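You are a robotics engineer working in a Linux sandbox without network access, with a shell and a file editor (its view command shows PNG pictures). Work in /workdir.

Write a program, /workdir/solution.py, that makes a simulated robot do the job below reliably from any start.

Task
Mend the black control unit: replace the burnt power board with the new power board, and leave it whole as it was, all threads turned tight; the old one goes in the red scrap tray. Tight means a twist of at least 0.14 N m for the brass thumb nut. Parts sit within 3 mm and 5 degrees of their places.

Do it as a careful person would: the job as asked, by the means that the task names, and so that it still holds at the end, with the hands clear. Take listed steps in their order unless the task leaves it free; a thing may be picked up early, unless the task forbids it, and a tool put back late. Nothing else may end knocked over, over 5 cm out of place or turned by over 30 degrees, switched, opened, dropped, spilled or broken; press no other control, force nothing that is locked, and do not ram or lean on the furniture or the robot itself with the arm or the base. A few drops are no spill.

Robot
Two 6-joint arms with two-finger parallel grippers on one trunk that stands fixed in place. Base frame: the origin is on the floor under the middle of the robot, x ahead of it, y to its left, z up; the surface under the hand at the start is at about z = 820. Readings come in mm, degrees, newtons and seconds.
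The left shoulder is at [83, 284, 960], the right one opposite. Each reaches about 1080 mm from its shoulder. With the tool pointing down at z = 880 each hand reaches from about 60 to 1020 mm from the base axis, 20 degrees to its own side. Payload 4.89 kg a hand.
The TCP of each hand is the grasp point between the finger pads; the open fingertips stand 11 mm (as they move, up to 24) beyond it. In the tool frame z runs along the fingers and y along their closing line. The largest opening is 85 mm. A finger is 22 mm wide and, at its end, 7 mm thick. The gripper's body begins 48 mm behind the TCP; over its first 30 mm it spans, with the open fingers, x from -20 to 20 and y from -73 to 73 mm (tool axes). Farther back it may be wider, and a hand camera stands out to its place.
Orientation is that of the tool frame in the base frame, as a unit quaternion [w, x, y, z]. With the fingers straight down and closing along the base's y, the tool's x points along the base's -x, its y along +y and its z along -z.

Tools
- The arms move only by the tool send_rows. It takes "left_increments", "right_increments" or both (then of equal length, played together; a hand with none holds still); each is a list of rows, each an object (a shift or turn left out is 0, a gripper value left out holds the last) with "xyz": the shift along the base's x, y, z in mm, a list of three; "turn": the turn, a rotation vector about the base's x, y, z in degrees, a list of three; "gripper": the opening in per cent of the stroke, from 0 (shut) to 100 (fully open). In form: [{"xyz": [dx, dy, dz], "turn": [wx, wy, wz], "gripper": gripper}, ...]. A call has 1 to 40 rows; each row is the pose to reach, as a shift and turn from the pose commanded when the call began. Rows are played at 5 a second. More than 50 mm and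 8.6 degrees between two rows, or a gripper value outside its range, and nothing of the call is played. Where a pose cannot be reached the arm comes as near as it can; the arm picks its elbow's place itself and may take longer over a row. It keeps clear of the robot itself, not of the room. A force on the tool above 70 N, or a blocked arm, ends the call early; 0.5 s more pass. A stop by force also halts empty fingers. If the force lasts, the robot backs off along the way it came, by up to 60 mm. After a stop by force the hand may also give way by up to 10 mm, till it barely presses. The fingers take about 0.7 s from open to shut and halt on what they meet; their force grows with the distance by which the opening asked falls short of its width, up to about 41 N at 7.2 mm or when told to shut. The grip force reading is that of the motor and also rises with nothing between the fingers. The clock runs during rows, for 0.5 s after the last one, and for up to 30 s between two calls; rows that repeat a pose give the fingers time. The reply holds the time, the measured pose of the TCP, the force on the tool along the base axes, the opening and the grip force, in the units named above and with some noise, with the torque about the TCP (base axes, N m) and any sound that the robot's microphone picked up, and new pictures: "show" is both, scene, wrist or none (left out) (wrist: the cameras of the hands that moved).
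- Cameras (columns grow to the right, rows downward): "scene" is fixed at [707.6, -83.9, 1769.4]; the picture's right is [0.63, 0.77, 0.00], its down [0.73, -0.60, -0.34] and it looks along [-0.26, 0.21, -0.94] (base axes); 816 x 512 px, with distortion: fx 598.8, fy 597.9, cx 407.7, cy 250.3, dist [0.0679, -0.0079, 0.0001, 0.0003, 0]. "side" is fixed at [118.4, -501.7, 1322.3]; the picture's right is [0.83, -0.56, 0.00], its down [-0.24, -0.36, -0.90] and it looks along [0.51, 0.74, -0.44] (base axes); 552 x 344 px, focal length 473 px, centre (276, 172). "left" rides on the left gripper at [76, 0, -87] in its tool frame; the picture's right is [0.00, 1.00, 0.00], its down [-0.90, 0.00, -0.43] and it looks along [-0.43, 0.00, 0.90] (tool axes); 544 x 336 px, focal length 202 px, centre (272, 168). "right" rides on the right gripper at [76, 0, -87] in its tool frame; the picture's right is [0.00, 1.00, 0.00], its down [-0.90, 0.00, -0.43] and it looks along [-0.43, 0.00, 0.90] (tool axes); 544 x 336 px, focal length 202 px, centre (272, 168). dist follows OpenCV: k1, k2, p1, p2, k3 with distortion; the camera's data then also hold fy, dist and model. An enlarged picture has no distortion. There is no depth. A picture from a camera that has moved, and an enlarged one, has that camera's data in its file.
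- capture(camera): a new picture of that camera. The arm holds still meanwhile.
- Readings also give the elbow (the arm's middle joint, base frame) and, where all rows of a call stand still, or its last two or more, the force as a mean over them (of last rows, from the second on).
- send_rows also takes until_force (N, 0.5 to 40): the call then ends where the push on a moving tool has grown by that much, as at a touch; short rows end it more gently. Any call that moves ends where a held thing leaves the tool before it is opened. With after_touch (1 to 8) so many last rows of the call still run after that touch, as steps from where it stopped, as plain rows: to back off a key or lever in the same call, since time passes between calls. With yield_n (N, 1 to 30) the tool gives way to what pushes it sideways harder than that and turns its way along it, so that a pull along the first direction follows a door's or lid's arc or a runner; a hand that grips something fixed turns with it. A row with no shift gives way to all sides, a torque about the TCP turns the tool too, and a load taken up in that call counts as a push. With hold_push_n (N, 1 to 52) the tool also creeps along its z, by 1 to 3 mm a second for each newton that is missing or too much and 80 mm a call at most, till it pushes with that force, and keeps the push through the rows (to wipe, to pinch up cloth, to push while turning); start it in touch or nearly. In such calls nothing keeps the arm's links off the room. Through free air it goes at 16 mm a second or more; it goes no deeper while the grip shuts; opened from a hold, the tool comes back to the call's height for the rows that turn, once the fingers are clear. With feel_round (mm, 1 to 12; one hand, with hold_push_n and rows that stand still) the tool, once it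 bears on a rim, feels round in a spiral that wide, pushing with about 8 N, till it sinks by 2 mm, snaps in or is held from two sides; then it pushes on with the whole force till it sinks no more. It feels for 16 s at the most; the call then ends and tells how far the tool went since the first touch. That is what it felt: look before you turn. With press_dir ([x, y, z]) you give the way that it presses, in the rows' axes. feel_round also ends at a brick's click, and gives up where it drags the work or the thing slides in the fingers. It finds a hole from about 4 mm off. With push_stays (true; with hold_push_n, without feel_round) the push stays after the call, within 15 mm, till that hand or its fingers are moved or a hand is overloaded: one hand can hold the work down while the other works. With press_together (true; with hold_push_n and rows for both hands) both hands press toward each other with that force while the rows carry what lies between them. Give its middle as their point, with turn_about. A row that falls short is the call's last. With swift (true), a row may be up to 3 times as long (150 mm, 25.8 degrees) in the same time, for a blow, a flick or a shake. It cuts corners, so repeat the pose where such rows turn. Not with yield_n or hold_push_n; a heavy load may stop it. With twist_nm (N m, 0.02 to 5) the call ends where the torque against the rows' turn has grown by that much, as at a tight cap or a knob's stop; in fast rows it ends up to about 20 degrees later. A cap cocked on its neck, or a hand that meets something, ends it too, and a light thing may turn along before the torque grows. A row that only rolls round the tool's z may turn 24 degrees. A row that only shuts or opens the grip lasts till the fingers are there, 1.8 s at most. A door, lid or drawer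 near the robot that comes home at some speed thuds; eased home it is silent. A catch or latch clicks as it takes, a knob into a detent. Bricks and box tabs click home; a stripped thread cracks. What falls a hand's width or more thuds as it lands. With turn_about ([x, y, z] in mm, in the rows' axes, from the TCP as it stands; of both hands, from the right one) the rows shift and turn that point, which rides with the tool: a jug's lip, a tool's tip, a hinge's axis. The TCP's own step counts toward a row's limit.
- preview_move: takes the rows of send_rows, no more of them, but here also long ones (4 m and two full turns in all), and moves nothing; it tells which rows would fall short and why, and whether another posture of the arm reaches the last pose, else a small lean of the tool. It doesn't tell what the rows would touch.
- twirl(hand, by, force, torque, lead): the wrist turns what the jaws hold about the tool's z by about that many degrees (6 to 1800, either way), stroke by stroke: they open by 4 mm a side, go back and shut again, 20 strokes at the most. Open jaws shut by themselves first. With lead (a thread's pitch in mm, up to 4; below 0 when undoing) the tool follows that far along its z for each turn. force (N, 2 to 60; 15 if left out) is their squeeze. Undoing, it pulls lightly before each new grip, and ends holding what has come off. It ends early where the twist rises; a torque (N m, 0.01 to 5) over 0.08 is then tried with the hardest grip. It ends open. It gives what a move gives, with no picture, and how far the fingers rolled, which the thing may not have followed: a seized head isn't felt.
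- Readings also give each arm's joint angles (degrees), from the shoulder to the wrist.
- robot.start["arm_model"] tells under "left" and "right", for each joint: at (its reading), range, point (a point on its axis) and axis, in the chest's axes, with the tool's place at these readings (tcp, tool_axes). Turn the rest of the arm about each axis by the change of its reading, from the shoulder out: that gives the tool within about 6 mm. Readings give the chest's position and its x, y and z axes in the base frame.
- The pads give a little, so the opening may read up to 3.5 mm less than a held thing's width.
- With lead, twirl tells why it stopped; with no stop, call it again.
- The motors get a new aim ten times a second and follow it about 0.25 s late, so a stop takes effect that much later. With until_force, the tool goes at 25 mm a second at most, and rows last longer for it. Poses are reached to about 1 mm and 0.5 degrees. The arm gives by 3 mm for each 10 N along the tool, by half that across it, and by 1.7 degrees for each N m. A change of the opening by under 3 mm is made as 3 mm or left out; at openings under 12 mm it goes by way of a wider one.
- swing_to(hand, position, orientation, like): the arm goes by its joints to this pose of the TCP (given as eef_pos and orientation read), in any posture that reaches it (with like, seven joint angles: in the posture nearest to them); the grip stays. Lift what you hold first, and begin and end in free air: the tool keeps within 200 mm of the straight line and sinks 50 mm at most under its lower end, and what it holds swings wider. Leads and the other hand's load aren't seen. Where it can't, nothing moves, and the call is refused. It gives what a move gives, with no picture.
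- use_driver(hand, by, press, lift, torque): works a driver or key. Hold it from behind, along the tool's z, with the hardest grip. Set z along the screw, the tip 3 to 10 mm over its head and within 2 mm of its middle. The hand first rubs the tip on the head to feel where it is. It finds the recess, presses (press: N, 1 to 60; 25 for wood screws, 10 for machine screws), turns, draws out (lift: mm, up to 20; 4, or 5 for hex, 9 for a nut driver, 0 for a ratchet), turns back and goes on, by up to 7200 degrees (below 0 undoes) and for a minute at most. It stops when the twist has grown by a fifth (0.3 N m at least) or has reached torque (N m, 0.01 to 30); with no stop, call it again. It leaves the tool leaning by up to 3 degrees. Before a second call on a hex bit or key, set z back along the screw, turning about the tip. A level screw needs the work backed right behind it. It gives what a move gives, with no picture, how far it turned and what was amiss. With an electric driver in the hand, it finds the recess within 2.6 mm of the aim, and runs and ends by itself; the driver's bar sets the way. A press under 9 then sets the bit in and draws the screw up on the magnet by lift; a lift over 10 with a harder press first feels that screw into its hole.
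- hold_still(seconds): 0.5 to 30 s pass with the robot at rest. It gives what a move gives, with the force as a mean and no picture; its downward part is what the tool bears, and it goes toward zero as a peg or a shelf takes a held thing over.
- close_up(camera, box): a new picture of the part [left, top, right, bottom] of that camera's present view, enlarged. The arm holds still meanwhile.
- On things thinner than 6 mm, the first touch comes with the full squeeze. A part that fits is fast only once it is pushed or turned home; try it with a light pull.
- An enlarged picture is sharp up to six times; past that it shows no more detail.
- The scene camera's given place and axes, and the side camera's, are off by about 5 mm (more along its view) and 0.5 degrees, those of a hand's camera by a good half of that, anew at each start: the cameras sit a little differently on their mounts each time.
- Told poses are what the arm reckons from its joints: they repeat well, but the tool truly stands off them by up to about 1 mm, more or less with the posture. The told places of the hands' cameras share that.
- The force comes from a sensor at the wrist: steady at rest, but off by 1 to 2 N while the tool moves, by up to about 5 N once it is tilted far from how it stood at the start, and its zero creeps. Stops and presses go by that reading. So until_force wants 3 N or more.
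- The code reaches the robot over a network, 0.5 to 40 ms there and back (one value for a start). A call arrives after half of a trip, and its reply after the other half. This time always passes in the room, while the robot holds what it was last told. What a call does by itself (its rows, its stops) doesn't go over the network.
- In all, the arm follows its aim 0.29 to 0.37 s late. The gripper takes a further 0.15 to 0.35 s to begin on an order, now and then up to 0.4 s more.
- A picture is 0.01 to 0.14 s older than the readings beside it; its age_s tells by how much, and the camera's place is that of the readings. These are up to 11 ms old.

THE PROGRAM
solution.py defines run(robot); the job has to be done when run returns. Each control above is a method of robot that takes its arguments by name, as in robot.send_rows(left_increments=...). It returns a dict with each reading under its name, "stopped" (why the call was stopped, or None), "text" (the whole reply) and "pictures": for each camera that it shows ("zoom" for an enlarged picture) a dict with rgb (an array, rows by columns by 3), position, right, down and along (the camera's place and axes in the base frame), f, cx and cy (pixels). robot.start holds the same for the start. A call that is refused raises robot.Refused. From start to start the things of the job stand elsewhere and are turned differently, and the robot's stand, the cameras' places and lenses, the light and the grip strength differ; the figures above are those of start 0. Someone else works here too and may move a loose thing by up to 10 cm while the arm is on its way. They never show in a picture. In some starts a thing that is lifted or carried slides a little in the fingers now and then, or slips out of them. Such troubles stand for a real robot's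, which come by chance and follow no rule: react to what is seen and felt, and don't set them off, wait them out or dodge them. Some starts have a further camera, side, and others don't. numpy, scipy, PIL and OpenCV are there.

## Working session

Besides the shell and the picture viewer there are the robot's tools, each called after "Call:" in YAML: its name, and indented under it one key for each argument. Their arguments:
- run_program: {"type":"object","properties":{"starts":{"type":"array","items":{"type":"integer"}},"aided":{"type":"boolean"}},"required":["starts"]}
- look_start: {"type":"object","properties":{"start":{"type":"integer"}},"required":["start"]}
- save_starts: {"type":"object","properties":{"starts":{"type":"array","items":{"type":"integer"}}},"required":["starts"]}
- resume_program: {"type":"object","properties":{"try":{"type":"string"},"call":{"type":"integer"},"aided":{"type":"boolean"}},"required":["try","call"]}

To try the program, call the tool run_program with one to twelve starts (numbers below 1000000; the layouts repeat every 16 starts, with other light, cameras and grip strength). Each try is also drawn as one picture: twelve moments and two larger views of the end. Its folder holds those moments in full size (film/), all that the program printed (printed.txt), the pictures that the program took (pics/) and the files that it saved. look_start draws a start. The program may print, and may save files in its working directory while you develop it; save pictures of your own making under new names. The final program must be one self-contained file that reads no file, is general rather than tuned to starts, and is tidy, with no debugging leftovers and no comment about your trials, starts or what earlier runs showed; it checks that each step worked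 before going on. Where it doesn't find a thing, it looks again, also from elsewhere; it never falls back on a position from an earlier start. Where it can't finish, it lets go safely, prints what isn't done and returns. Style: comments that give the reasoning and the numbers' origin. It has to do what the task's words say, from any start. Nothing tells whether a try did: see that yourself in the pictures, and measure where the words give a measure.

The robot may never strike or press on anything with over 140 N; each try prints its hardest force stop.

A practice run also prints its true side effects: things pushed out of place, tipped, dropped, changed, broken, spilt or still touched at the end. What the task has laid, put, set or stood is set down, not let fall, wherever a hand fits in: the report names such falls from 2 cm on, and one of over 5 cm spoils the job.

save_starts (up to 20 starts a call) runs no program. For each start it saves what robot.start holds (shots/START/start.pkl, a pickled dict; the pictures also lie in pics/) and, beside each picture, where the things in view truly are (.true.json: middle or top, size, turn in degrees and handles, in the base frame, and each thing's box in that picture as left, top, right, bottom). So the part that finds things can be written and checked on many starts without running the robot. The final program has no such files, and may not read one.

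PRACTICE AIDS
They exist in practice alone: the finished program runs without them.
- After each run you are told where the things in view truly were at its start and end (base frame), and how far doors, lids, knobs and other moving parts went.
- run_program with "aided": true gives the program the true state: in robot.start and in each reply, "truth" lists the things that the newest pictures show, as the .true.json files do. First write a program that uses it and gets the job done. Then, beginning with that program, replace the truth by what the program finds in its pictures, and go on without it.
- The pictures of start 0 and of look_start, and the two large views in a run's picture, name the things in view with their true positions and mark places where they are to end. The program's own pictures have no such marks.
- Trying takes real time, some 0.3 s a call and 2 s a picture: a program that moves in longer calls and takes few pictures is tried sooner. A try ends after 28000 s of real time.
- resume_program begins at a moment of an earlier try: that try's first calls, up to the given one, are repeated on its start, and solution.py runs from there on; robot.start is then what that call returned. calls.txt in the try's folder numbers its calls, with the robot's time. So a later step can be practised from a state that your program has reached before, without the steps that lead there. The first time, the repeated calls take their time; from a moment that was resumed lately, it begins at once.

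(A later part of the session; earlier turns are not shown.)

```bash
cd /workdir; ls runs | tail -8; grep -E "SETBACK|move" runs/048_start312/log.txt | tail -30; wc -l dev/src/*.py
```

```text
047_start316
047_start323
047_start330
047_start335
048_start300
048_start312
048_start316
048_start323
313 t437.6 r grasp.straddle.move n2 [940.9 -94.2 930.7   1.6  -8.8  -2.9] e [-4.1 -1.1 -1.3] 2.74 F [-0.3  0.2  0.1] Mz -0.01 w 32.3  right hand out of reach, approached as far as the arm can: row 1 (row 1: joint 3 at its end (1 is at the shoulder); shor
SETBACK 313 the right arm did not get where it was sent (None)
314 t440.3 r find.travel.move n10 [ 861.3 -145.5 1029.6   -0.     0.   160.2] e [-0.5 -0.1 -0.4] 0.21 F [ 0.4  0.2 -0.7] Mz 0.0 w 85.1  
316 t443.1 r circle.travel.move n9 [ 886.2 -128.7  970.    -0.1    0.1    0.3] e [0.1 0.3 0. ] 0.34 F [-0.3  0.6 -0.1] Mz 0.02 w 85.1  
320 t445.6 r circle.travel.move n7 [ 886.1 -128.9  969.9    0.2    0.1  120. ] e [-0.   0.1 -0.1] 0.16 F [-0.6  1.   0.2] Mz 0.02 w 85.1  
324 t449.1 r circle.travel.move n12 [ 886.1 -128.8  969.5    0.1    0.1 -120.2] e [-0.   0.2 -0.5] 0.18 F [-0.8  1.3 -0.4] Mz 0.02 w 85.1  
328 t452.8 r find.travel.move n8 [943.3 -93.9 931.5   1.7 -12.   -3.1] e [-0.1 -0.1 -0.5] 0.3 F [-1.  -0.2 -1.1] Mz -0.01 w 85.1  
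330 t454.2 r grasp.straddle.move n2 [942.2 -94.  931.    1.2  -9.2  -2.6] e [-2.4 -1.  -1. ] 2.12 F [-0.4  0.2 -0.5] Mz -0.02 w 31.7  
331 t455.1 r grasp.straddle.move n2 [942.1 -94.1 931.1   1.2  -9.2  -2.6] e [-2.5 -1.1 -0.9] 2.12 F [-0.5  0.3 -0.4] Mz -0.01 w 31.7  right hand out of reach, approached as far as the arm can: row 1 (row 1: joint 3 at its end (1 is at the shoulder); shor
332 t456.1 r grasp.straddle.move n2 [941.  -94.2 931.1   1.2  -9.   -2.7] e [-3.6 -1.2 -0.9] 1.9 F [-0.3  0.  -0.3] Mz 0.0 w 31.7  right hand out of reach, approached as far as the arm can: row 1 (row 1: joint 3 at its end (1 is at the shoulder); shor
SETBACK 332 the right arm did not get where it was sent (None)
333 t458.8 r find.travel.move n10 [ 862.1 -145.4 1030.4   -0.5    0.   160.3] e [ 0.4 -0.1  0.4] 0.56 F [ 0.3  0.5 -0.8] Mz 0.0 w 84.8  
335 t461.6 r circle.travel.move n9 [ 887.  -129.   969.8    0.3    0.1   -0. ] e [ 0.5 -0.2 -0.2] 0.37 F [-0.4  0.1  0.2] Mz 0.0 w 84.8  
339 t464.1 r circle.travel.move n7 [ 886.9 -128.6  970.    -0.3    0.2  119.9] e [0.4 0.2 0. ] 0.37 F [-0.6  0.6 -1.4] Mz 0.01 w 84.8  
343 t467.6 r circle.travel.move n12 [ 886.7 -128.8  969.7   -0.2   -0.1 -119.7] e [ 0.2  0.  -0.3] 0.35 F [-1.3  0.9 -0.3] Mz 0.01 w 84.8  
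347 t471.2 r find.travel.move n8 [944.4 -93.8 931.7   2.1 -11.9  -2.8] e [ 0.9 -0.  -0.3] 0.44 F [-1.6  0.5 -0.8] Mz -0.04 w 84.8  
349 t473.3 r grasp.straddle.move n2 [942.4 -94.3 931.3   1.8  -9.2  -2.1] e [-2.2 -1.2 -0.7] 1.78 F [-0.6  0.4  0.1] Mz -0.04 w 32.3  
350 t474.2 r grasp.straddle.move n2 [942.4 -94.3 931.4   1.8  -9.2  -2.1] e [-2.2 -1.2 -0.6] 1.78 F [-0.5  0.4  0.1] Mz -0.03 w 32.3  right hand out of reach, approached as far as the arm can: row 1 (row 1: joint 3 at its end (1 is at the shoulder); shor
351 t475.3 r grasp.straddle.move n2 [941.2 -94.5 931.5   1.8  -9.2  -2.1] e [-3.4 -1.4 -0.5] 1.78 F [-0.9  0.4 -0.6] Mz -0.03 w 32.3  right hand out of reach, approached as far as the arm can: row 1 (row 1: joint 3 at its end (1 is at the shoulder); shor
SETBACK 351 the right arm did not get where it was sent (None)
352 t478.0 r find.travel.move n10 [ 862.5 -145.6 1028.9   -0.2   -0.2  160.2] e [ 0.8 -0.1 -1.1] 0.39 F [ 0.   0.5 -0.8] Mz -0.01 w 84.8  
354 t480.8 r circle.travel.move n9 [ 886.9 -128.2  969.1   -0.     0.5    0.3] e [ 0.2  0.5 -0.9] 0.54 F [-0.1  0.2 -0.7] Mz 0.02 w 84.8  
358 t483.3 r circle.travel.move n7 [ 886.6 -128.8  970.    -0.2   -0.2  120.2] e [-0.1 -0.1  0. ] 0.33 F [-0.5  0.6 -0.7] Mz 0.0 w 84.8  
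362 t486.8 r circle.travel.move n12 [ 886.8 -128.8  969.5    0.2   -0.  -119.9] e [ 0.1 -0.1 -0.5] 0.19 F [-0.8  0.  -0.5] Mz 0.01 w 84.8  
366 t490.5 r find.travel.move n8 [943.8 -94.1 931.6   2.  -11.5  -3.3] e [ 0.4 -0.4 -0.4] 0.44 F [0.  0.6 0.2] Mz -0.03 w 84.8  
368 t492.5 r grasp.straddle.move n2 [942.7 -93.9 931.5   1.7  -9.3  -1.5] e [-1.9 -0.9 -0.5] 2.22 F [ 0.2 -0.1 -0.8] Mz 0.0 w 31.7  
369 t493.9 r grasp.straddle.move n2 [942.1 -94.5 931.2   1.7  -9.3  -1.5] e [-2.5 -1.5 -0.8] 2.22 F [-0.1  0.4 -0.5] Mz -0.03 w 31.7  right hand out of reach, approached as far as the arm can: row 2 (row 2: joint 3 at its end (1 is at the shoulder); shor
370 t494.9 r grasp.straddle.move n2 [941.2 -93.8 931.2   1.7  -9.3  -1.5] e [-3.4 -0.8 -0.8] 2.22 F [-0.6  0.8 -0.8] Mz -0.03 w 31.7  right hand out of reach, approached as far as the arm can: row 1 (row 1: joint 3 at its end (1 is at the shoulder); shor
SETBACK 370 the right arm did not get where it was sent (None)
371 t499.2 r withdraw.rest.move n17 [ 400.3 -419.8 1169.1    0.5    0.1    0.3] e [ 0.2  0.2 -0.9] 0.63 F [ 1.1  0.7 -0.4] Mz 0.01 w 31.7  
    25 dev/src/00_head.py
    64 dev/src/10_geometry.py
   175 dev/src/20_parts.py
   262 dev/src/30_vision.py
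   141 dev/src/35_lying.py
   217 dev/src/40_arm.py
   315 dev/src/50_eyes.py
   335 dev/src/60_handling.py
   343 dev/src/62_fallen.py
   133 dev/src/65_holding.py
   314 dev/src/70_repair.py
  2324 total
```

```bash
cd /workdir; cat dev/src/40_arm.py
```

```text
# ----------------------------------------------------------------------------
# Moving.
# ----------------------------------------------------------------------------

TABLE = 820.0                       # the stated height of the table
TRANSIT = 112.0                     # TCP over it at which a held part clears the unit's nuts by 15 mm
DOWN = pose(turn=(0, 180, 0))       # fingers straight down, the camera toward -x
OPEN = 85.0                         # largest opening
FINGERTIP = 24.0                    # how far nearly shut fingers reach beyond the TCP
REACH = 885.0                       # of an upright hand from its arm's base, by the links below
WRIST_TURN = 166.0                  # the wrist's last joint ends at 175 degrees either way
ELBOW_ROOM = 8.0                    # least gap between the two arms' balls


class Setback(Exception):
    """A step has not worked; the message says why."""


def fingertip(opening):
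    """How far the fingers reach beyond the TCP; they swing back on an arc, to 11 mm when open."""
    return FINGERTIP - 13 * ((opening - 12) / (OPEN - 12)) ** 2


def pads(opening):
    """Points on both faces of the fingers, which are 22 mm wide and thicken from 7 mm to 31 at the joint."""
    return [(x, side * (opening / 2 + thick), fingertip(opening) - back)
            for x, side, back in itertools.product((-11, -5, 0, 5, 11), (-1, 1), range(0, 49, 6))
            for thick in (0, 7 + back / 2)]


def hand_balls(T, opening, fine=False):
    """Camera, the box behind the hand and the fingers as balls; with fine, the pads are points.

    Even when the fingers are shut, their knuckles stand out by over 60 mm.
    """
    finger = [(4 + opening / 2, 8, 12), (10 + opening / 2, -15, 15), (12 + opening / 2, -45, 21),
              (34 + opening / 4, -45, 12), (50 + opening / 12, -68, 12)]
    balls = [(0, side * y, z, radius) for y, z, radius in finger for side in (-1, 1)]
    if fine:
        balls[:4] = [(*point, 0) for point in pads(opening)]
    balls = np.array(balls + [(76, 0, -97, 32), (-35, 0, -115, 30)])
    return np.c_[apply(T, balls[:, :3]), balls[:, 3]]


def lean_of(T):
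    """By how much the tool points away from straight down."""
    return 180 - tilt_of(T)


class Arm:
    """One arm with its hand and camera. Poses are those of the tool."""

    def __init__(self, robot, name, readings):
        self.robot, self.name, self.readings = robot, name, readings
        self.side = 1 if name == 'right' else -1
        self.base = np.add(robot.start['chest position'], robot.start['arm_model'][name]['point'][0])
        # High in front of its own shoulder, an arm is out of the other's way and of the cameras'.
        self.home = self.upright(self.base + (340, 0, 210))
        self.aim = self.tool        # the commanded pose, from which rows count
        self.lens = inv(self.tool) @ View(robot.start['pictures'][name]).told
        self.mount = np.eye(4)
        self.calibrated = False
        self.zero = 0.0             # the upward force that the open hand read last
        self.emptied = None         # where the fingers were when something last left them

    def read(self, key):
        return np.array(self.readings[f'{self.name}_{key}'], float)

    @property
    def tool(self):
        w, x, y, z = self.read('orientation')
        return pose(self.read('eef_pos'), Rotation.from_quat([x, y, z, w]).as_rotvec(degrees=True))

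    def bearing(self, point):
        """Direction of the plane that the arm bends in, which passes 134 mm outside its wrist."""
        x, y = point[:2] - self.base[:2]
        return np.degrees(np.arctan2(y, x) - self.side * np.arcsin(134 / max(np.hypot(x, y), 135)))

    def split(self, T):
        """A pose as x, y, z, lean about x and y, and the wrist's turn from its middle."""
        axis = np.cross(-UP, T[:3, 2])
        lean = axis / (norm(axis) + 1e-12) * lean_of(T)
        yaw = yaw_of(pose(turn=-lean) @ T @ DOWN)
        return np.r_[T[:3, 3], lean[:2], wrap(yaw - self.bearing(T[:3, 3]))]

    def join(self, values):
        point, lean, turn = values[:3], values[3:5], values[5]
        return pose(point, (*lean, 0)) @ flat(0, 0, 0, turn + self.bearing(point)) @ DOWN

    def upright(self, point, turn=0.0):
        return self.join(np.r_[point, 0, 0, turn])

    def links(self, T):
        """The ends of the links from the upper arm's middle to the palm, or None if T is out of reach.

        The lengths are those of arm_model; 8 mm of the full stretch are kept in hand. The upper
        arm runs 138 mm inside the forearm; each wrist joint's housing stands out behind it.
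        """
        along = T[:3, 2]
        third = T[:3, 3] - 242 * along
        inward = heading(self.bearing(third) + 90 * self.side)
        link = self.side * np.cross(along, inward)
        link /= norm(link)
        second = third - 100 * link
        first = second - 134 * inward
        line = first - self.base
        length = norm(line)
        # When the hand leans, the last joint differs from the turn that split tells by up to 60 degrees.
        turn = self.split(T)[5]
        joint = turn + wrap(np.degrees(np.arctan2(-link @ T[:3, 1], -link @ T[:3, 0])) - turn)
        if not 200 < length < 425 + 392 - 8 or abs(turn) > WRIST_TURN + 2 or abs(joint) > 173:
            return None
        part = (length ** 2 + 425 ** 2 - 392 ** 2) / (2 * length)
        over = self.side * np.cross(line, inward) * np.sqrt(425 ** 2 - part ** 2)
        elbow = self.base + (line * part + over) / length
        return np.array([((self.base + elbow) / 2 + 138 * inward, elbow + 138 * inward), (elbow, first),
                         (first - 20 * inward, second), (second - 20 * link, third),
                         (third - 20 * along, T[:3, 3] - 90 * along)])

    def reaches(self, *poses):
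        return all(self.links(T) is not None for T in poses)

    def balls(self, T, opening, fine=False):
        """Links and hand as balls: x, y, z, radius.

        The links' radii take in the distance at which the robot stops one arm short of the other.
        Nothing stops them short of the room, so with fine they are taken far wider at the wrist.
        """
        radii = (97, 85, 70, 60, 43) if fine else (97, 45, 45, 45, 43)
        links = np.c_[self.links(T), np.tile(radii, (2, 1)).T[..., None]]
        return np.r_[np.linspace(links[:, 0], links[:, 1], 12).reshape(-1, 4), hand_balls(T, opening, fine)]

    def path(self, start, end, step=45.0, roll=22.0):
        """Poses on the straight way to end that keep the wrist within its range."""
        a, b = self.split(start), self.split(end)
        spin = b[5] + self.bearing(b[:3]) - a[5] - self.bearing(a[:3])
        count = max(1, norm(b[:3] - a[:3]) / step, abs(spin) / roll + norm(b[3:5] - a[3:5]) / 8)
        return [self.join(values) for values in np.linspace(a, b, int(np.ceil(count)) + 1)[1:]]

    def play(self, steps, **options):
        """Send poses, each with an opening in mm or None, as one call; returns its reply.

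        Only a call with options may end early without that being a setback.
        """
        rows = []
        for T, opening in steps:
            rows.append({'xyz': (T - self.aim)[:3, 3].tolist(),
                         'turn': turn_of(T @ inv(self.aim)).tolist()})
            if opening is not None:
                rows[-1]['gripper'] = 100 * opening / OPEN
        reply = self.robot.send_rows(**{f'{self.name}_increments': rows}, **options)
        self.readings.update(reply)
        self.aim = self.tool if reply['stopped'] or 'hold_push_n' in options else steps[-1][0]
        if 'held thing' in (reply['stopped'] or ''):
            self.emptied = self.tool
        elif reply['stopped'] and not options:
            raise Setback(f'the {self.name} arm was stopped ({reply["stopped"]})')
        return reply

    def move(self, T, opening=None, step=45.0):
        """A move through free air; the last pose is repeated so that the arm has come to rest."""
        for _ in range(3):
            # swift only lets the wrist roll at its usual speed while the hand travels.
            steps = [(P, opening) for P in self.path(self.aim, T, step) + [T]]
            reply = self.play(steps[:40], swift=True)
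            distance, angle = apart(self.tool, T)
            if reply['stopped'] and 'held thing' not in reply['stopped']:
                break
            if distance < 2.5 and angle < 1.5:
                return
            self.aim = self.tool
        raise Setback(f'the {self.name} arm did not get where it was sent ({reply["stopped"]})')

    def settle(self, T):
        """Aim anew until the tool stands within 0.4 mm and degrees of the upright line through T.

        About half of a miss is lasting; the rest comes by chance with each move.
        """
        for _ in range(6):
            if norm((self.tool - T)[:2, 3]) < 0.4 and apart(self.tool, T)[1] < 0.4:
                break
            self.aim = self.join((self.split(self.aim) + self.split(self.tool)) / 2)
            self.move(T)

    def feel(self, T, gently, force=4.0):
        """Move to T until something is touched, the last gently mm at 10 mm/s; tells if so.

        A stop takes a third of a second, in which the push grows by 3 N for each mm.
        """
        share = min(1.0, gently / (apart(self.aim, T)[0] + 1e-9))
        near = self.join(share * self.split(self.aim) + (1 - share) * self.split(T))
        poses = self.path(self.aim, near, 5, 8) + self.path(near, T, 2, 8)
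        return bool(self.play([(P, None) for P in poses + [T]], until_force=force)['stopped'])

    def set_fingers(self, opening):
        self.play([(self.aim, opening), (self.aim, None)])


def hover(T):
    """The pose over T at which a hand may travel; past a lean of 50 degrees its camera hangs lowest."""
    return lifted(T, max(0.0, TABLE + TRANSIT + 2.5 * max(0, lean_of(T) - 50) - T[2, 3]))


def is_low(arm):
    return (hover(arm.aim) - arm.aim)[2, 3] > 3


def gap(a, b):
    """The free space between two sets of balls."""
    return np.min(norm(a[:, None, :3] - b[:, :3], axis=-1) - a[:, None, 3] - b[:, 3])


def leeway(balls, blocks):
    """The free space between balls and blocks."""
    return np.min(clearance(balls[:, :3], blocks) - balls[:, 3])
```

```bash
cd /workdir; cat dev/src/62_fallen.py
```

```text
# ----------------------------------------------------------------------------
# Putting right what has fallen.
# ----------------------------------------------------------------------------

TABLE_TOP = slab((2000, 2000), 0, TABLE, 'table')
UPRIGHT, UPSIDE_DOWN = np.eye(4), pose(turn=(180, 0, 0))
FARTHEST_LEAN = 60.5            # of a hand; beyond it, the palm comes down on the table
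BACK = pose((0, 0, -26))        # this far back along the fingers, they are clear of the part
FAINTEST = 150                  # half the score of a board that stands on its edge in the case
OPEN_FINGERS = [slab((14, 16), -50, 12, 'metal', (0, y)) for y in (-58, 58)]


def steadied(shape, T):
    """A measured pose, made level if its slant is within the fit's error of 1.2 mm."""
    if tilt_of(T) * shape.half[0] > np.degrees(1.2):
        return T
    return flat(*T[:2, 3], TABLE if T[2, 3] < TABLE + 3 else T[2, 3], yaw_of(T))


def lies_flat(T):
    return T[2, 3] < TABLE + 1 and tilt_of(T) < 0.5


def any_grips(shape):
    """Grips on a board or the lid, each with its width: from the top, on an edge, and from side to side."""
    (x, y), middle = shape.half, shape.face / 2
    grips = []
    for (turn, width), lean, shift, higher in itertools.product(
            ((0, shape.grip_width), (90, shape.grip_length)), range(-40, 41, 20), (0, -4, 4), (0, 4)):
        offset = shift * heading(turn) + UP * (higher + fingertip(width) - FINGERTIP)
        grips.append((pose(offset) @ grip_pose(shape, turn, lean), width))
    # The fingers' ends reach 12 mm over an edge.
    for (side, half), shift, lean in itertools.product(
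            ((0, x), (90, y), (180, x), (270, y)), (0, -14, 14), (0, -30, 30)):
        end = flat(0, 0, middle, side) @ flat(half - 12, shift, 0, lean)
        grips.append((end @ pose(turn=(0, -90, 0)) @ flat(0, 0, -FINGERTIP, 90), shape.face))
    if 2 * y + PLAY < OPEN:
        past = min(10, shape.height - 10)   # the sides; any further, and a leaning finger meets the table
        grips += [(pose((shift, 0, middle), (0, lean, 0)) @ pose((0, 0, past - fingertip(2 * y))), 2 * y)
                  for shift in (0, 12 - x, x - 12) for lean in range(0, 360, 5)]
    return [(grip @ flat(0, 0, 0, roll), width) for grip, width in grips for roll in (0, 180)]


def leaving(shape, grip, opening, rest):
    """The pose over the level z = 0 nearest to rest at which the hand can let go of a part, or None.

    The part is tipped about its lowest edge. From up to 70 degrees it falls onto its
    underside; upside down, it is so narrow at its foot that it has to be let go level.
    """
    corners, axis = outline(shape.body), np.cross((rest @ grip)[:3, 2], -UP)
    for tilt in range(0, 71 if rest is UPRIGHT else 1, 5):
        T = pose(turn=tilt * axis / (norm(axis) + 1e-9)) @ rest
        foot = corners[apply(T, corners)[:, 2].argmin()]
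        T = pose(apply(rest, foot) * (1, 1, 0) - apply(T, foot)) @ T
        balls = hand_balls(T @ grip, opening, fine=True)
        if lean_of(T @ grip) < FARTHEST_LEAN and np.all(balls[:, 2] - balls[:, 3] > 2.5):
            return T
    return None


@dataclass
class Rescue:
    """A way to take a fallen board or lid."""
    arm: Arm
    at: np.ndarray          # the tool's pose as the fingers shut
    grip: np.ndarray
    width: float
    lie: np.ndarray         # how it is then left, against lying flat
    cost: float


class Recovery(Handling):

    def locate_nut(self, nut):
        """Find a nut that has fallen. Its height follows from lines of sight from several sides."""
        self.find(nut)
        across, ends, views = [], [], []
        for camera in self.circle(nut.at[:, 3], (0, 120, -120, -60, 60, 165), 150):
            if self.confirm(camera, nut):
                views.append(self.view(camera, NUT, nut.at))
                top = apply(nut.at, UP * NUT.face)
                way = top - views[-1].told[:3, 3]
                across.append(np.eye(3) - np.outer(way, way) / (way @ way))
                ends.append(across[-1] @ top)
                self.bare |= bare_table(self.view(camera), self.grid) & ~self.specks
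            if len(views) == 3:
                break
        T = None
        if len(views) > 1:
            T = fit_outline(views, pose(np.linalg.solve(sum(across), sum(ends)) - top) @ nut.at)
        if T is None:
            raise Setback(f'it is not clear how the {nut.name} lies')
        if tilt_of(T) < TUMBLED and T[2, 3] < TABLE - 2:
            T = flat(*T[:2, 3], TABLE) @ tipped(180)    # on its head, its body is 4 mm lower than upright
        self.note(nut, steadied(NUT, T))

    def righting(self, nut):
        """A plan that tips a tumbled nut toward upright, or else takes it to where that can be done.

        Taken across its body, 4 mm from the fingers' end, it can be tipped by 65 degrees: from
        a lean of 25 with the camera low to one of 40 the other way. It rocks on to its next rest.
        """
        angle = support(nut.at)[1]
        tip = min(angle, 65)
        grip = (pose((0, 0, NUT_MIDDLE), (0, 25 / 65 * tip - angle, 0))
                @ flat(0, 0, FINGERTIP - 4, 180) @ DOWN)
        unit = placed([slab((78, 45), 0, UNIT.height, 'dark')], self.case.at)   # with fins and connectors

        def clear(arm, T):
            return arm.reaches(T, hover(T)) and leeway(arm.balls(T, 32), unit) > 0

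        T = nut.at @ grip
        arms = [arm for arm in self.arms.values() if clear(arm, T) and self.nut_room(nut, [T])[0] > 3.5]
        for spot in itertools.islice(self.spots(nut, [self.hand]), 150):
            for arm in arms:
                goals = [goal @ tipped(angle - tip) for goal in spot]
                plan = self.route(arm, nut.at, [grip], [goal for goal in goals if clear(arm, goal @ grip)])
                if plan:
                    return plan
            if not arms:
                goals = [goal @ tipped(angle) for goal in spot]
                plan = self.plan(nut, nut.at, [goal for goal in goals if clear(self.hand, goal @ grip)])
                if plan:
                    return plan
        raise Setback(f'there is no place where the {nut.name} can be stood up')

    def stand_up(self, nut):
        """Leave a fallen nut upright on its stud or on the table."""
        self.locate_nut(nut)
        for _ in range(5):
            if tilt_of(nut.at) > TUMBLED:
                self.set_down(self.fetch(nut, lambda: self.righting(nut)))
                self.locate_nut(nut)
        nut.mounted = self.sits(nut)
        if not (nut.mounted or lies_flat(nut.at)):
            self.fetch(nut, lambda: self.parking(nut))
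            self.park()

    def look_round(self, thing, place):
        """What a hand's camera sees of a fallen part from three sides of a place."""
        # The steel dish mirrors the table in patches up to 60 mm wide, and could pass for a board's underside.
        surely_bare = binary_erosion(binary_opening(self.bare, iterations=12), iterations=4)
        evidence = []
        for camera in self.circle(place, (0, 120, -120), 150):
            view = self.view(camera, box=(92, 0, 452, 222))     # ahead of the hand's own body
            known = self.surroundings(thing) + placed(OPEN_FINGERS, self.arms[camera].tool)
            evidence.append(Evidence(view, known, lambda points: self.at_points(surely_bare, points)))
        return evidence

    def sharpened(self, thing, T, views):
        """A better pose than colours give: from a part's edges if its face shows, else from its support."""
        if tilt_of(T) < 60:
            turns = [UPRIGHT] if thing.shape in (LID, LOGIC) else [UPRIGHT, HALF_TURN]
            better, score = max((fit(views, thing.shape, T @ turn, FREE_SLACK, 4) for turn in turns),
                                key=lambda found: found[1])
            if score > 0.5:
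                return steadied(thing.shape, better)
        room = clearance(apply(T, outline(thing.shape.body)), [TABLE_TOP, *self.surroundings(thing)])
        return lifted(T, -np.clip(room.min(), 0, 6))

    def check_neighbours(self, thing, T, views):
        """Note anew where the things round a part at T stand, for its fall may have pushed them."""
        for other in self.things:
            if not (other is thing or other.mounted or other.shape is NUT) and apart(other.at, T)[0] < 150:
                guesses = [other.at @ flat(x, y, 0) for x, y in itertools.product((0, -14, 14), repeat=2)]
                now, score = max((fit(views, other.shape, guess, LEVEL_SLACK, 8) for guess in guesses),
                                 key=lambda found: found[1])
                if score > 0.4:
                    self.note(other, slid(other.at, now))

    def locate(self, thing):
        """Find how a board or the lid lies: where it fell, in the case, where it may bounce, or anywhere."""
        fell, body, others = thing.at[:3, 3], thing.shape.body, self.surroundings(thing)
        for place in (fell, self.case.at[:3, 3], *(fell + 140 * heading(a) for a in range(0, 360, 90)), None):
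            if place is None:
                self.search(thing)
                place = thing.at[:3, 3]
            evidence = self.look_round(thing, place)
            T, score = fit_body(evidence, body, place, others)
            if score > FAINTEST / 2 and norm(T[:2, 3] - place[:2]) > 35:    # some pictures may have cut it off
                evidence += self.look_round(thing, T[:3, 3])
                T, score = fit_body(evidence, body, T[:3, 3], others)
            if score > FAINTEST:
                views = [one.view for one in evidence[-3:]]
                self.check_neighbours(thing, T, views)
                return self.note(thing, self.sharpened(thing, T, views))
        raise Setback(f'it is not clear how the {thing.name} lies')

    def rescues(self, thing, start, rest):
        """The ways to take a part that lies at start and to leave it at rest, best first.

        The fingers may shut on a narrow grip 15 degrees askew, and on an edge 30 degrees;
        the part then turns into them.
        """
        own, others = placed(thing.shape.body, start), [TABLE_TOP, *self.surroundings(thing)]
        ways, sweeps = [], []
        for grip, width in any_grips(thing.shape):
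            skews = (0, -15, 15, -30, 30)[:5 if width < 10 else 3 if width < 30 else 1]
            if lean_of(start @ grip) > FARTHEST_LEAN + max(skews):
                continue
            lie = leaving(thing.shape, grip, width + PLAY, rest)
            for skew, arm in itertools.product(skews, self.arms.values()):
                T = start @ grip @ pose((0, 0, 17), (skew, 0, 0)) @ pose((0, 0, -17))
                way_in = [T, T @ pose((0, 0, -7)), T @ pose((0, 0, -14)), T @ BACK, hover(T @ BACK)]
                if lie is None or lean_of(T) > FARTHEST_LEAN or not self.passes(arm, way_in):
                    continue
                balls = [arm.balls(P, width + PLAY, fine=True) for P in way_in]
                room = np.minimum([leeway(some, others) for some in balls], 5)
                play = min(leeway(np.concatenate(balls), own), 2.5)
                # The hand is taken to be a little larger than it is, so a tight place is worth a try.
                if room[2:].min() > 0 and play > 0:
                    cost = (lean_of(T) / 20 + tilt_of(inv(rest) @ lie) / 10 + abs(skew) / 4
                            + 3 * (2.5 - play) + 6 * np.sum(room < 0.5) - room.min()
                            + 2 * (not arm.calibrated) + 8 * self.misses(T))
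                    ways.append(Rescue(arm, T, grip, width, lie, cost))
                    sweeps.append(balls[0])
        for way, dips in zip(ways, self.dips(np.array(sweeps), self.case.at) if ways else []):
            way.cost += dips.sum() / 10
        return sorted(ways, key=lambda way: way.cost)

    def passes(self, arm, poses):
        """Whether an arm reaches the poses clear of the other one at its home."""
        other = self.idle(arm).balls(self.idle(arm).home, OPEN)
        return all(arm.reaches(T) and gap(arm.balls(T, OPEN), other) > ELBOW_ROOM for T in poses)

    def aloft(self, thing, way, end):
        """Poses over both ends of a carry between which the part clears the unit as in any other."""
        corners = apply(inv(way.grip), outline(thing.shape.body))
        hang = max(-(corners @ T[2, :3]).min() for T in [way.at, *way.arm.path(way.at, end)])
        return [hover(lifted(T, TABLE + UNIT.height + 15 + hang - T[2, 3])) for T in (way.at, end)]

    def landings(self, thing, way):
        """The poses on bare table at which a part that is taken that way can be left."""
        arm, others = way.arm, self.surroundings(thing)
        for spot in itertools.islice(self.spots(thing, [self.hand, arm]), 40):
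            ends = sorted((goal @ way.lie @ way.grip for goal in spot),
                          key=lambda T: abs(arm.split(T)[5] - arm.split(way.at)[5]))
            for T in ends:
                if not arm.reaches(T, T @ BACK, hover(T @ BACK)):
                    continue
                balls = arm.balls(T, way.width + PLAY, fine=True)
                if (leeway(balls, others) > 10 and leeway(balls, [TABLE_TOP]) > 2
                        and self.dips(balls, self.case.at).max() < 25
                        and self.passes(arm, [T, *arm.path(*self.aloft(thing, way, T))])):
                    yield T @ inv(way.grip)

    def way_out(self, thing):
        """How to take a part and where to leave it: face up, or else where it can be turned over.

        That costs 10 at the most where nothing is in the way.
        """
        direct = self.rescues(thing, thing.at, UPRIGHT)[:30]
        easy = [way for way in direct if way.cost < 10]
        for way in easy + self.rescues(thing, thing.at, UPSIDE_DOWN)[:3] + direct:
            for goal in itertools.islice(self.landings(thing, way), 0, 90, 3):
                if tilt_of(goal) < 90 or any(then.cost < 10 for then in self.rescues(thing, goal, UPRIGHT)):
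                    return way, goal
        raise Setback(f'the fingers cannot get at the {thing.name}')

    def drop_off(self):
        """Lower the held part straight down, and let go of it wherever it first touches."""
        arm, thing, grip = self.load.arm, self.load.thing, self.load.grip
        height = apply(arm.aim @ inv(grip), outline(thing.shape.body))[:, 2].min() - TABLE
        arm.feel(lifted(arm.aim, -height - 6), 20)
        self.note(thing, arm.tool @ inv(grip))
        self.load = None

    def shift(self, thing, way, goal):
        """Take a fallen part and leave it at goal."""
        arm, opening = way.arm, way.width + PLAY
        self.travel(arm, way.at @ BACK, opening)
        self.missed.append(way.at)
        try:
            arm.zero = arm.read('force')[2]
            if arm.feel(way.at @ BACK, 0) or arm.feel(way.at, 12) and apart(arm.tool, way.at)[0] > 4:
                raise Setback(f'something was in the way of the fingers at the {thing.name}')
            arm.set_fingers(0)
            arm.emptied, self.load = None, Load(arm, thing, way.grip, way.width)
            self.check_hold()
            self.lift()
            for T in self.aloft(thing, way, goal @ way.grip):
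                arm.move(T, step=30)
                self.check_hold()
        finally:
            if self.load:
                self.drop_off()
            if is_low(arm):
                arm.set_fingers(opening)
                arm.play([(T, None) for T in arm.path(arm.aim, arm.aim @ BACK, 6)], until_force=8)
                self.rise(arm)

    def handy(self, thing):
        """Whether a part lies flat on the table, with room for its usual grip."""
        plan = lies_flat(thing.at) and self.plan(thing, thing.at, [thing.at])
        if not plan or self.misses(thing.at @ plan.grip):
            return False
        balls = hand_balls(thing.at @ plan.grip, thing.shape.grip_width + PLAY, fine=True)
        return leeway(balls, self.surroundings(thing)) > 5

    def scrapped(self):
        """Whether the burnt board was last seen with all its corners within the tray's rim."""
        corners = apply(inv(self.tray.at) @ self.burnt.at, outline(BURNT.body))
        return np.all(abs(corners[:, :2]) < np.subtract(TRAY.half, 2))

    def lay_flat(self, thing):
        """Leave a fallen board or lid where it belongs, or flat on the table where a hand can take it."""
        for _ in range(6):
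            self.locate(thing)
            thing.mounted = self.sits(thing)
            if thing.mounted or thing is self.burnt and self.scrapped() or self.handy(thing):
                return
            way, goal = self.way_out(thing)
            self.shift(thing, way, goal)
            if tilt_of(goal) < 1:
                self.note(thing, goal)
                return self.find(thing)
        raise Setback(f'the {thing.name} cannot be laid flat')

    def recover(self):
        """After a setback, bring every part to rest either in its seat or flat on the table."""
        self.let_go(*self.arms.values())
        if self.load:
            self.park()
        elif self.stray is self.case:
            self.find(self.case)
        elif self.stray:
            self.stray.mounted = False
            (self.stand_up if self.stray.shape is NUT else self.lay_flat)(self.stray)
        self.stray = None

    def persist(self, step, *arguments):
        """Do a step, and do it again from a tidy bench if it does not work."""
        for attempt in range(ATTEMPTS):
            try:
                if attempt:
                    self.recover()
                return step(*arguments)
            except (Setback, self.robot.Refused) as setback:
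                if attempt == ATTEMPTS - 1:
                    raise
                print(f'Trying again: {setback}.')
```

```bash
cd /workdir; cat dev/src/60_handling.py
```

```text
# ----------------------------------------------------------------------------
# Picking up, carrying and putting down.
# ----------------------------------------------------------------------------

ATTEMPTS = 8            # at any one step
PLAY = 11.5             # by how much the open fingers stand wider than a part
SAG = 8.0               # how far a part can slide down in the fingers and still be held


def grip_pose(shape, turn=0.0, lean=0.0):
    """The tool's pose in the frame of a part that it holds.

    It leans about the fingers' closing line, through the middle of their last 22 mm, and
    rises by what their corners then dip; a positive lean brings the camera up.
    """
    height = shape.grip_z - 13 + 5 * abs(np.sin(np.radians(lean)))
    return flat(0, 0, height, turn) @ pose(turn=(0, lean, 0)) @ pose((0, 0, 13)) @ DOWN


def play_for(thing):
    """Beside a nut on its stud, the lid's fins leave the fingers less play."""
    return 7.0 if thing.shape is NUT and thing.mounted else PLAY


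@dataclass
class Plan:
    arm: Arm
    grip: np.ndarray
    goal: np.ndarray


@dataclass
class Load:
    """A thing in the fingers."""
    arm: Arm
    thing: Thing
    grip: np.ndarray            # the tool's pose in its frame
    width: float                # between the pads
    seeming: np.ndarray = None  # the grip as the hand's camera showed it


class Handling(Bench):

    def __init__(self, robot):
        super().__init__(robot)
        self.load = None
        self.stray = None       # a part that got away and has yet to be seen to
        self.missed = []        # poses at which a grip or a hold did not come about

    def misses(self, T):
        """How often the fingers have not got round a thing at about this place and turn."""
        return sum(apart(T, P)[0] < 12 and abs(T[:3, 1] @ P[:3, 1]) > 0.9 for P in self.missed)

    def nut_room(self, nut, poses):
        """How well the fingers at each of the poses get round a nut, up to 6 for the best.

        Where the table is not known to be bare, there may be something that is not of the job.
        """
        depth = distance_transform_edt(self.bare, CELL) - distance_transform_edt(~self.bare, CELL)
        others, merits = self.surroundings(nut), []
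        for T in poses:
            room = clearance(apply(T, pads(NUT.grip_width + play_for(nut))), others).min()
            charted = self.at_points(depth, apply(T, [(0, -20, FINGERTIP), (0, 20, FINGERTIP)])).min()
            merits.append(np.clip(room, 0, 4) + np.clip(charted / 4, -2, 2) - 5 * self.misses(T))
        return np.array(merits)

    def grips(self, thing, start, lean, worse):
        """The ways to take a thing that lies at start; for a nut, those not that much worse than the best."""
        if thing.shape is not NUT:
            return [grip_pose(thing.shape, turn, lean) for turn in (0, 180)]
        # A nut that has fallen may stand right beside something; the pads still cover it 6 mm off centre.
        turns, asides = np.mgrid[0:360:15, -6:7:6].reshape(2, -1)
        level, faults = start, abs(asides) / 6
        if tilt_of(start) > TUMBLED:    # it is taken lower, and best along or across its axis
            level, faults = lifted(support(start)[0], -4), faults + abs(np.sin(np.radians(2 * turns)))
        poses = [level @ grip_pose(NUT, turn, lean) @ pose((aside, 0, 0)) for turn, aside in zip(turns, asides)]
        merits = self.nut_room(thing, poses) - faults
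        return [inv(start) @ T for T in itertools.compress(poses, merits > merits.max() - worse)]

    def route(self, arm, start, grips, goals):
        """Of the grips and goals that an arm reaches, the pair with the least rolling, or None."""
        options = []
        now = arm.split(arm.aim)[5]
        for grip, goal in itertools.product(grips, goals):
            first, last = arm.split(start @ grip)[5], arm.split(goal @ grip)[5]
            cost = abs(first - now) + abs(last - first) + 10 * max(0, abs(last) - 150, abs(first) - 150)
            options.append((cost, Plan(arm, grip, goal)))
        for _, plan in sorted(options, key=lambda option: option[0])[:30]:
            if arm.reaches(plan.goal @ plan.grip, hover(plan.goal @ plan.grip)):
                return plan
        return None

    def plan(self, thing, start, goals, exact=False):
        """How to bring a thing from start to one of the goals, or None.

        Exact work is done upright by the working hand. Otherwise a far place is reached
        by the other arm or by leaning: up to 25 degrees with the camera low, beyond which
        it would no longer clear the unit, and up to 30 between the studs.
        """
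        leans = [0] if exact else [0, 12, -12, 20, -20, 25, -25, 30]
        if not exact and (thing is self.case or norm((start - self.case.at)[:2, 3]) > 60):
            leans.append(40)
        arms = [self.hand] if exact else self.arms.values()
        for worse, lean, arm in itertools.product((0.5, 2.5) if thing.shape is NUT else [0], leans, arms):
            grips = [grip for grip in self.grips(thing, start, lean, worse)
                     if arm.reaches(start @ grip, hover(start @ grip))]
            plan = self.route(arm, start, grips, goals)
            if plan:
                return plan
        return None

    def seats(self, thing):
        """The poses in which a part may sit in the case."""
        turns = range(0, 360, 15) if thing.shape is NUT else [0]
        return [self.case.at @ thing.seat @ flat(0, 0, 0, turn) for turn in turns]

    def parking(self, thing, then=None, exact=True):
        """A plan that takes a thing to bare table, from where it can go on: to then, or to its seat."""
        load = self.load
        if then is None and thing.shape not in (NUT, UNIT):
            then = self.seats(thing)
        if exact:
            spots = self.spots(thing, [self.hand, load.arm] if load else [self.hand])
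        else:       # to be handed over; a lean of 25 degrees adds 100 mm of reach
            spots = self.spots(thing, self.arms.values(), REACH + 100)
        now = load.arm.aim @ inv(load.grip) if load else thing.at
        lie = tipped(support(now)[1]) if thing.shape is NUT and tilt_of(now) > TUMBLED else np.eye(4)
        for goals in spots:
            goals = [goal @ lie for goal in goals if then is None or self.plan(thing, goal, then, exact)]
            plan = self.route(load.arm, now, [load.grip], goals) if load else self.plan(thing, now, goals)
            if plan:
                return plan
        raise Setback(f'there is no bare place within reach for the {thing.name}')

    def straddle(self, arm, thing, T):
        """Lower the open fingers round a thing that has just been found."""
        shape = thing.shape
        crosswise = abs((inv(thing.at) @ T)[1, 1]) > 0.5 or shape is NUT
        # From here the fingertips are still over the thing's top.
        above = lifted(T, 22) if tilt_of(thing.at) > TUMBLED else pose(18 * thing.at[:3, 2]) @ T
        arm.move(hover(above), (shape.grip_width if crosswise else shape.grip_length) + play_for(thing))
        arm.zero = arm.read('force')[2]
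        blocked = arm.aim[2, 3] > above[2, 3] + 3 and arm.feel(above, 0)
        if not blocked and arm.feel(T, 8):
            arm.move(lifted(arm.tool, 1.5))
        # Fingers that were stopped by a board's face or a neighbour may still be deep enough.
        if apart(arm.tool, T)[0] > shape.height + FINGERTIP - shape.grip_z - 5:
            self.missed.append(T)
            self.stray = None if thing.mounted else thing
            raise Setback(f'something was in the way of the fingers at the {thing.name}')

    def grasp(self, arm, thing, grip):
        """Take hold of a thing that has just been found."""
        self.straddle(arm, thing, thing.at @ grip)
        load = self.clasp(arm, thing, thing.at)
        if load.seeming is not None and self.slide(load.grip, load.seeming) > 4.5:
            load.grip = load.seeming    # it did not lie as it seemed to

    def clasp(self, arm, thing, T):
        """Shut the fingers on a thing at T, which they centre, and note how it looks in them."""
        arm.set_fingers(0)
        arm.emptied = None
        grip = inv(T) @ arm.tool
        grip = grip @ pose((0, apply(inv(grip), UP * thing.shape.height / 2)[1], 0))
        self.load = Load(arm, thing, grip, thing.shape.grip_width)
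        self.check_hold()
        self.load.seeming = self.seeming_grip(self.load.grip)
        return self.load

    def check_hold(self):
        """Taken another way round, a part is 4 mm narrower or 8 wider; the reading may be 3.5 mm less."""
        arm, thing, grip = self.load.arm, self.load.thing, self.load.grip
        if not -8 < arm.read('gripper_width') - self.load.width < 11:
            self.load, self.stray = None, thing
            T = (arm.tool if arm.emptied is None else arm.emptied) @ inv(grip)
            if norm((T - thing.at)[:2, 3]) > 15:
                self.note(thing, flat(*T[:2, 3], TABLE, yaw_of(T)))
            raise Setback(f'the {thing.name} is not in the fingers')

    def draw(self, height=6.0):
        """Raise the held part a little; tells if it has come free, and else lowers it again.

        Even at full stretch, the arm pulls with over 1 N for each mm that it is held back.
        A board that lies aslant is tipped up to 6 degrees further, which frees it if it is wedged.
        """
        arm, thing, start = self.load.arm, self.load.thing, self.load.arm.aim
        middle, slant = thing.at[:3, 3], np.cross(UP, thing.at[:3, 2])
        slant *= 6 / max(norm(slant), 0.2) * (thing.shape is not NUT and tilt_of(thing.at) < 60)
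        shares = [*np.arange(1.5, height, 1.5) / height, 1, 1, 1]
        reply = arm.play([(pose(middle + UP * height * s, slant * s) @ pose(-middle) @ start, None)
                          for s in shares], until_force=25)
        if 'force' in (reply['stopped'] or '') or arm.zero - arm.read('force')[2] > thing.shape.pull:
            arm.move(start)
            return False
        thing.mounted = False
        self.check_hold()
        return True

    def lift(self):
        """Take the held part straight up, slowly while studs or pins still guide it."""
        arm, thing = self.load.arm, self.load.thing
        if not self.draw():
            thing.mounted = self.sits(thing, 6)     # then its thread or plug holds it
            self.load, self.stray = None, None if thing.mounted else thing
            raise Setback(f'the {thing.name} does not come free')
        arm.move(lifted(arm.aim, np.clip(TABLE + TRANSIT - arm.aim[2, 3], 0, 30)), step=6)
        self.check_hold()
        self.rise(arm)
        self.check_hold()

    def seeming_grip(self, guess):
        """The grip on the held part as the hand's camera shows it, or None."""
        arm, shape = self.load.arm, self.load.thing.shape
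        view = self.view(arm.name, shape, arm.tool @ inv(guess))
        tool = view.told @ inv(arm.lens)
        # The slack is given in the tool's axes.
        slack = np.r_[abs(guess[:3, :3]) @ HELD_SLACK[:3], abs(guess[:3, :3]) @ HELD_SLACK[3:]]
        fits = []
        for reach in (4, 10):
            fits.append(fit([view], shape, tool @ inv(guess), slack, reach))
            if fits[-1][1] > 0.55:
                break
        T, score = max(fits, key=lambda found: found[1])
        # The fingers hide up to a third of a part; against the black case, only the lid's label shows.
        return inv(T) @ tool if score > (0.3 if shape is LID else 0.5) else None

    def slide(self, before, now):
        """How far the held part shifts across the camera's line of sight from one grip to another."""
        top = (0, 0, self.load.thing.shape.face)
        shift = apply(inv(now), top) - apply(inv(before), top)
        sight = apply(inv(before), top) - self.load.arm.lens[:3, 3]
        return norm(np.cross(shift, sight)) / norm(sight)

    def carry(self, goal):
        """Bring the held part over goal, and follow it if it has slid in the fingers.

        This close, the camera is off by 1 to 2 mm, more than a part is known to from
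        its pick. So only the change in the picture since then counts.
        """
        load = self.load
        self.travel(load.arm, goal @ load.grip, step=30)
        self.check_hold()
        before, least = (load.grip, 3.0) if load.seeming is None else (load.seeming, 1.0)
        now = self.seeming_grip(before)
        if now is not None and (self.slide(before, now) > least or apart(before, now)[1] > 5):
            load.grip, load.seeming = now @ inv(before) @ load.grip, now

    def height_over(self, goal):
        return (self.load.arm.tool @ inv(self.load.grip) - goal)[2, 3]

    def lower(self, goal, entry, exact=False):
        """Lower the held part onto goal, slowly from entry mm over it; returns how high it stopped."""
        arm, T = self.load.arm, goal @ self.load.grip
        start = lifted(T, min(entry + 5, TABLE + TRANSIT - T[2, 3]))
        arm.move(hover(T))
        if arm.aim[2, 3] < start[2, 3] + 1 or not arm.feel(start, 0):
            if exact:
                arm.settle(start)
            arm.feel(lifted(T, -6), entry + 11)
        self.check_hold()
        return self.height_over(goal)

    def release(self, T):
        """Let go of the held part, which rests at T."""
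        arm, thing = self.load.arm, self.load.thing
        arm.set_fingers(arm.read('gripper_width') + play_for(thing))
        self.load = None
        self.note(thing, T)
        self.rise(arm)

    def set_down(self, goal):
        """Set the held part down on the table or in the tray, and see where it has come to rest."""
        arm, thing = self.load.arm, self.load.thing
        self.carry(goal)
        # A part that the camera could not follow may hang lower than is thought.
        if not -4 < self.lower(goal, 7) < SAG + 3 * (self.load.seeming is None):
            self.bare &= ~self.footprint(thing, T=goal)
            raise Setback(f'the {thing.name} did not come down on its place')
        self.release(goal)
        self.find(thing, lambda: (arm, arm.aim))

    def park(self):
        self.set_down(self.parking(self.load.thing).goal)

    def fetch(self, thing, planner):
        """Find a thing, plan its way and pick it up; returns its goal."""
        plans = []

        def vantage():
            if tilt_of(thing.at) > TUMBLED and thing is not self.stray:
                self.stray = thing
                raise Setback(f'the {thing.name} has tipped over')
            plans.append(planner())
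            return plans[-1].arm, thing.at @ plans[-1].grip

        self.find(thing, vantage)
        self.grasp(plans[-1].arm, thing, plans[-1].grip)
        self.lift()
        return plans[-1].goal

    def take(self, thing, goals, exact):
        """Pick a thing up so that it can be brought to one of the goals; returns that goal.

        If no single grip serves both places, it is first set down nearer.
        """
        for _ in range(4):
            goal = self.fetch(thing, lambda: self.plan(thing, thing.at, goals, exact)
                              or self.parking(thing, goals, exact))
            if any(goal is wanted for wanted in goals):
                return goal
            self.set_down(goal)
        raise Setback(f'the {thing.name} cannot be brought to its place')

    def sits(self, thing, within=3.0):
        """Whether a part was last seen in its seat or, a nut, on the start of its thread.

        A board or the lid may have dragged the case along, so it is mainly their height that tells.
        """
        if thing.seat is None:
            return False
        T = inv(self.case.at @ thing.seat) @ thing.at
        if thing.shape is NUT:
            return norm(T[:2, 3]) < within and T[2, 3] < NUT_REST + 4 and tilt_of(T) < TUMBLED
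        return max(norm(T[:2, 3]) / 2, abs(T[2, 3]) + 1, norm(turn_of(T))) < within

    def let_go(self, *arms):
        """Raise hands off whatever they touch; only a loose part stays in the fingers."""
        if self.load and self.load.thing.mounted:
            self.load = None
        for arm in filter(is_low, arms):
            if not (self.load and self.load.arm is arm):
                arm.set_fingers(min(arm.read('gripper_width') + 7, OPEN))
            self.rise(arm)
```

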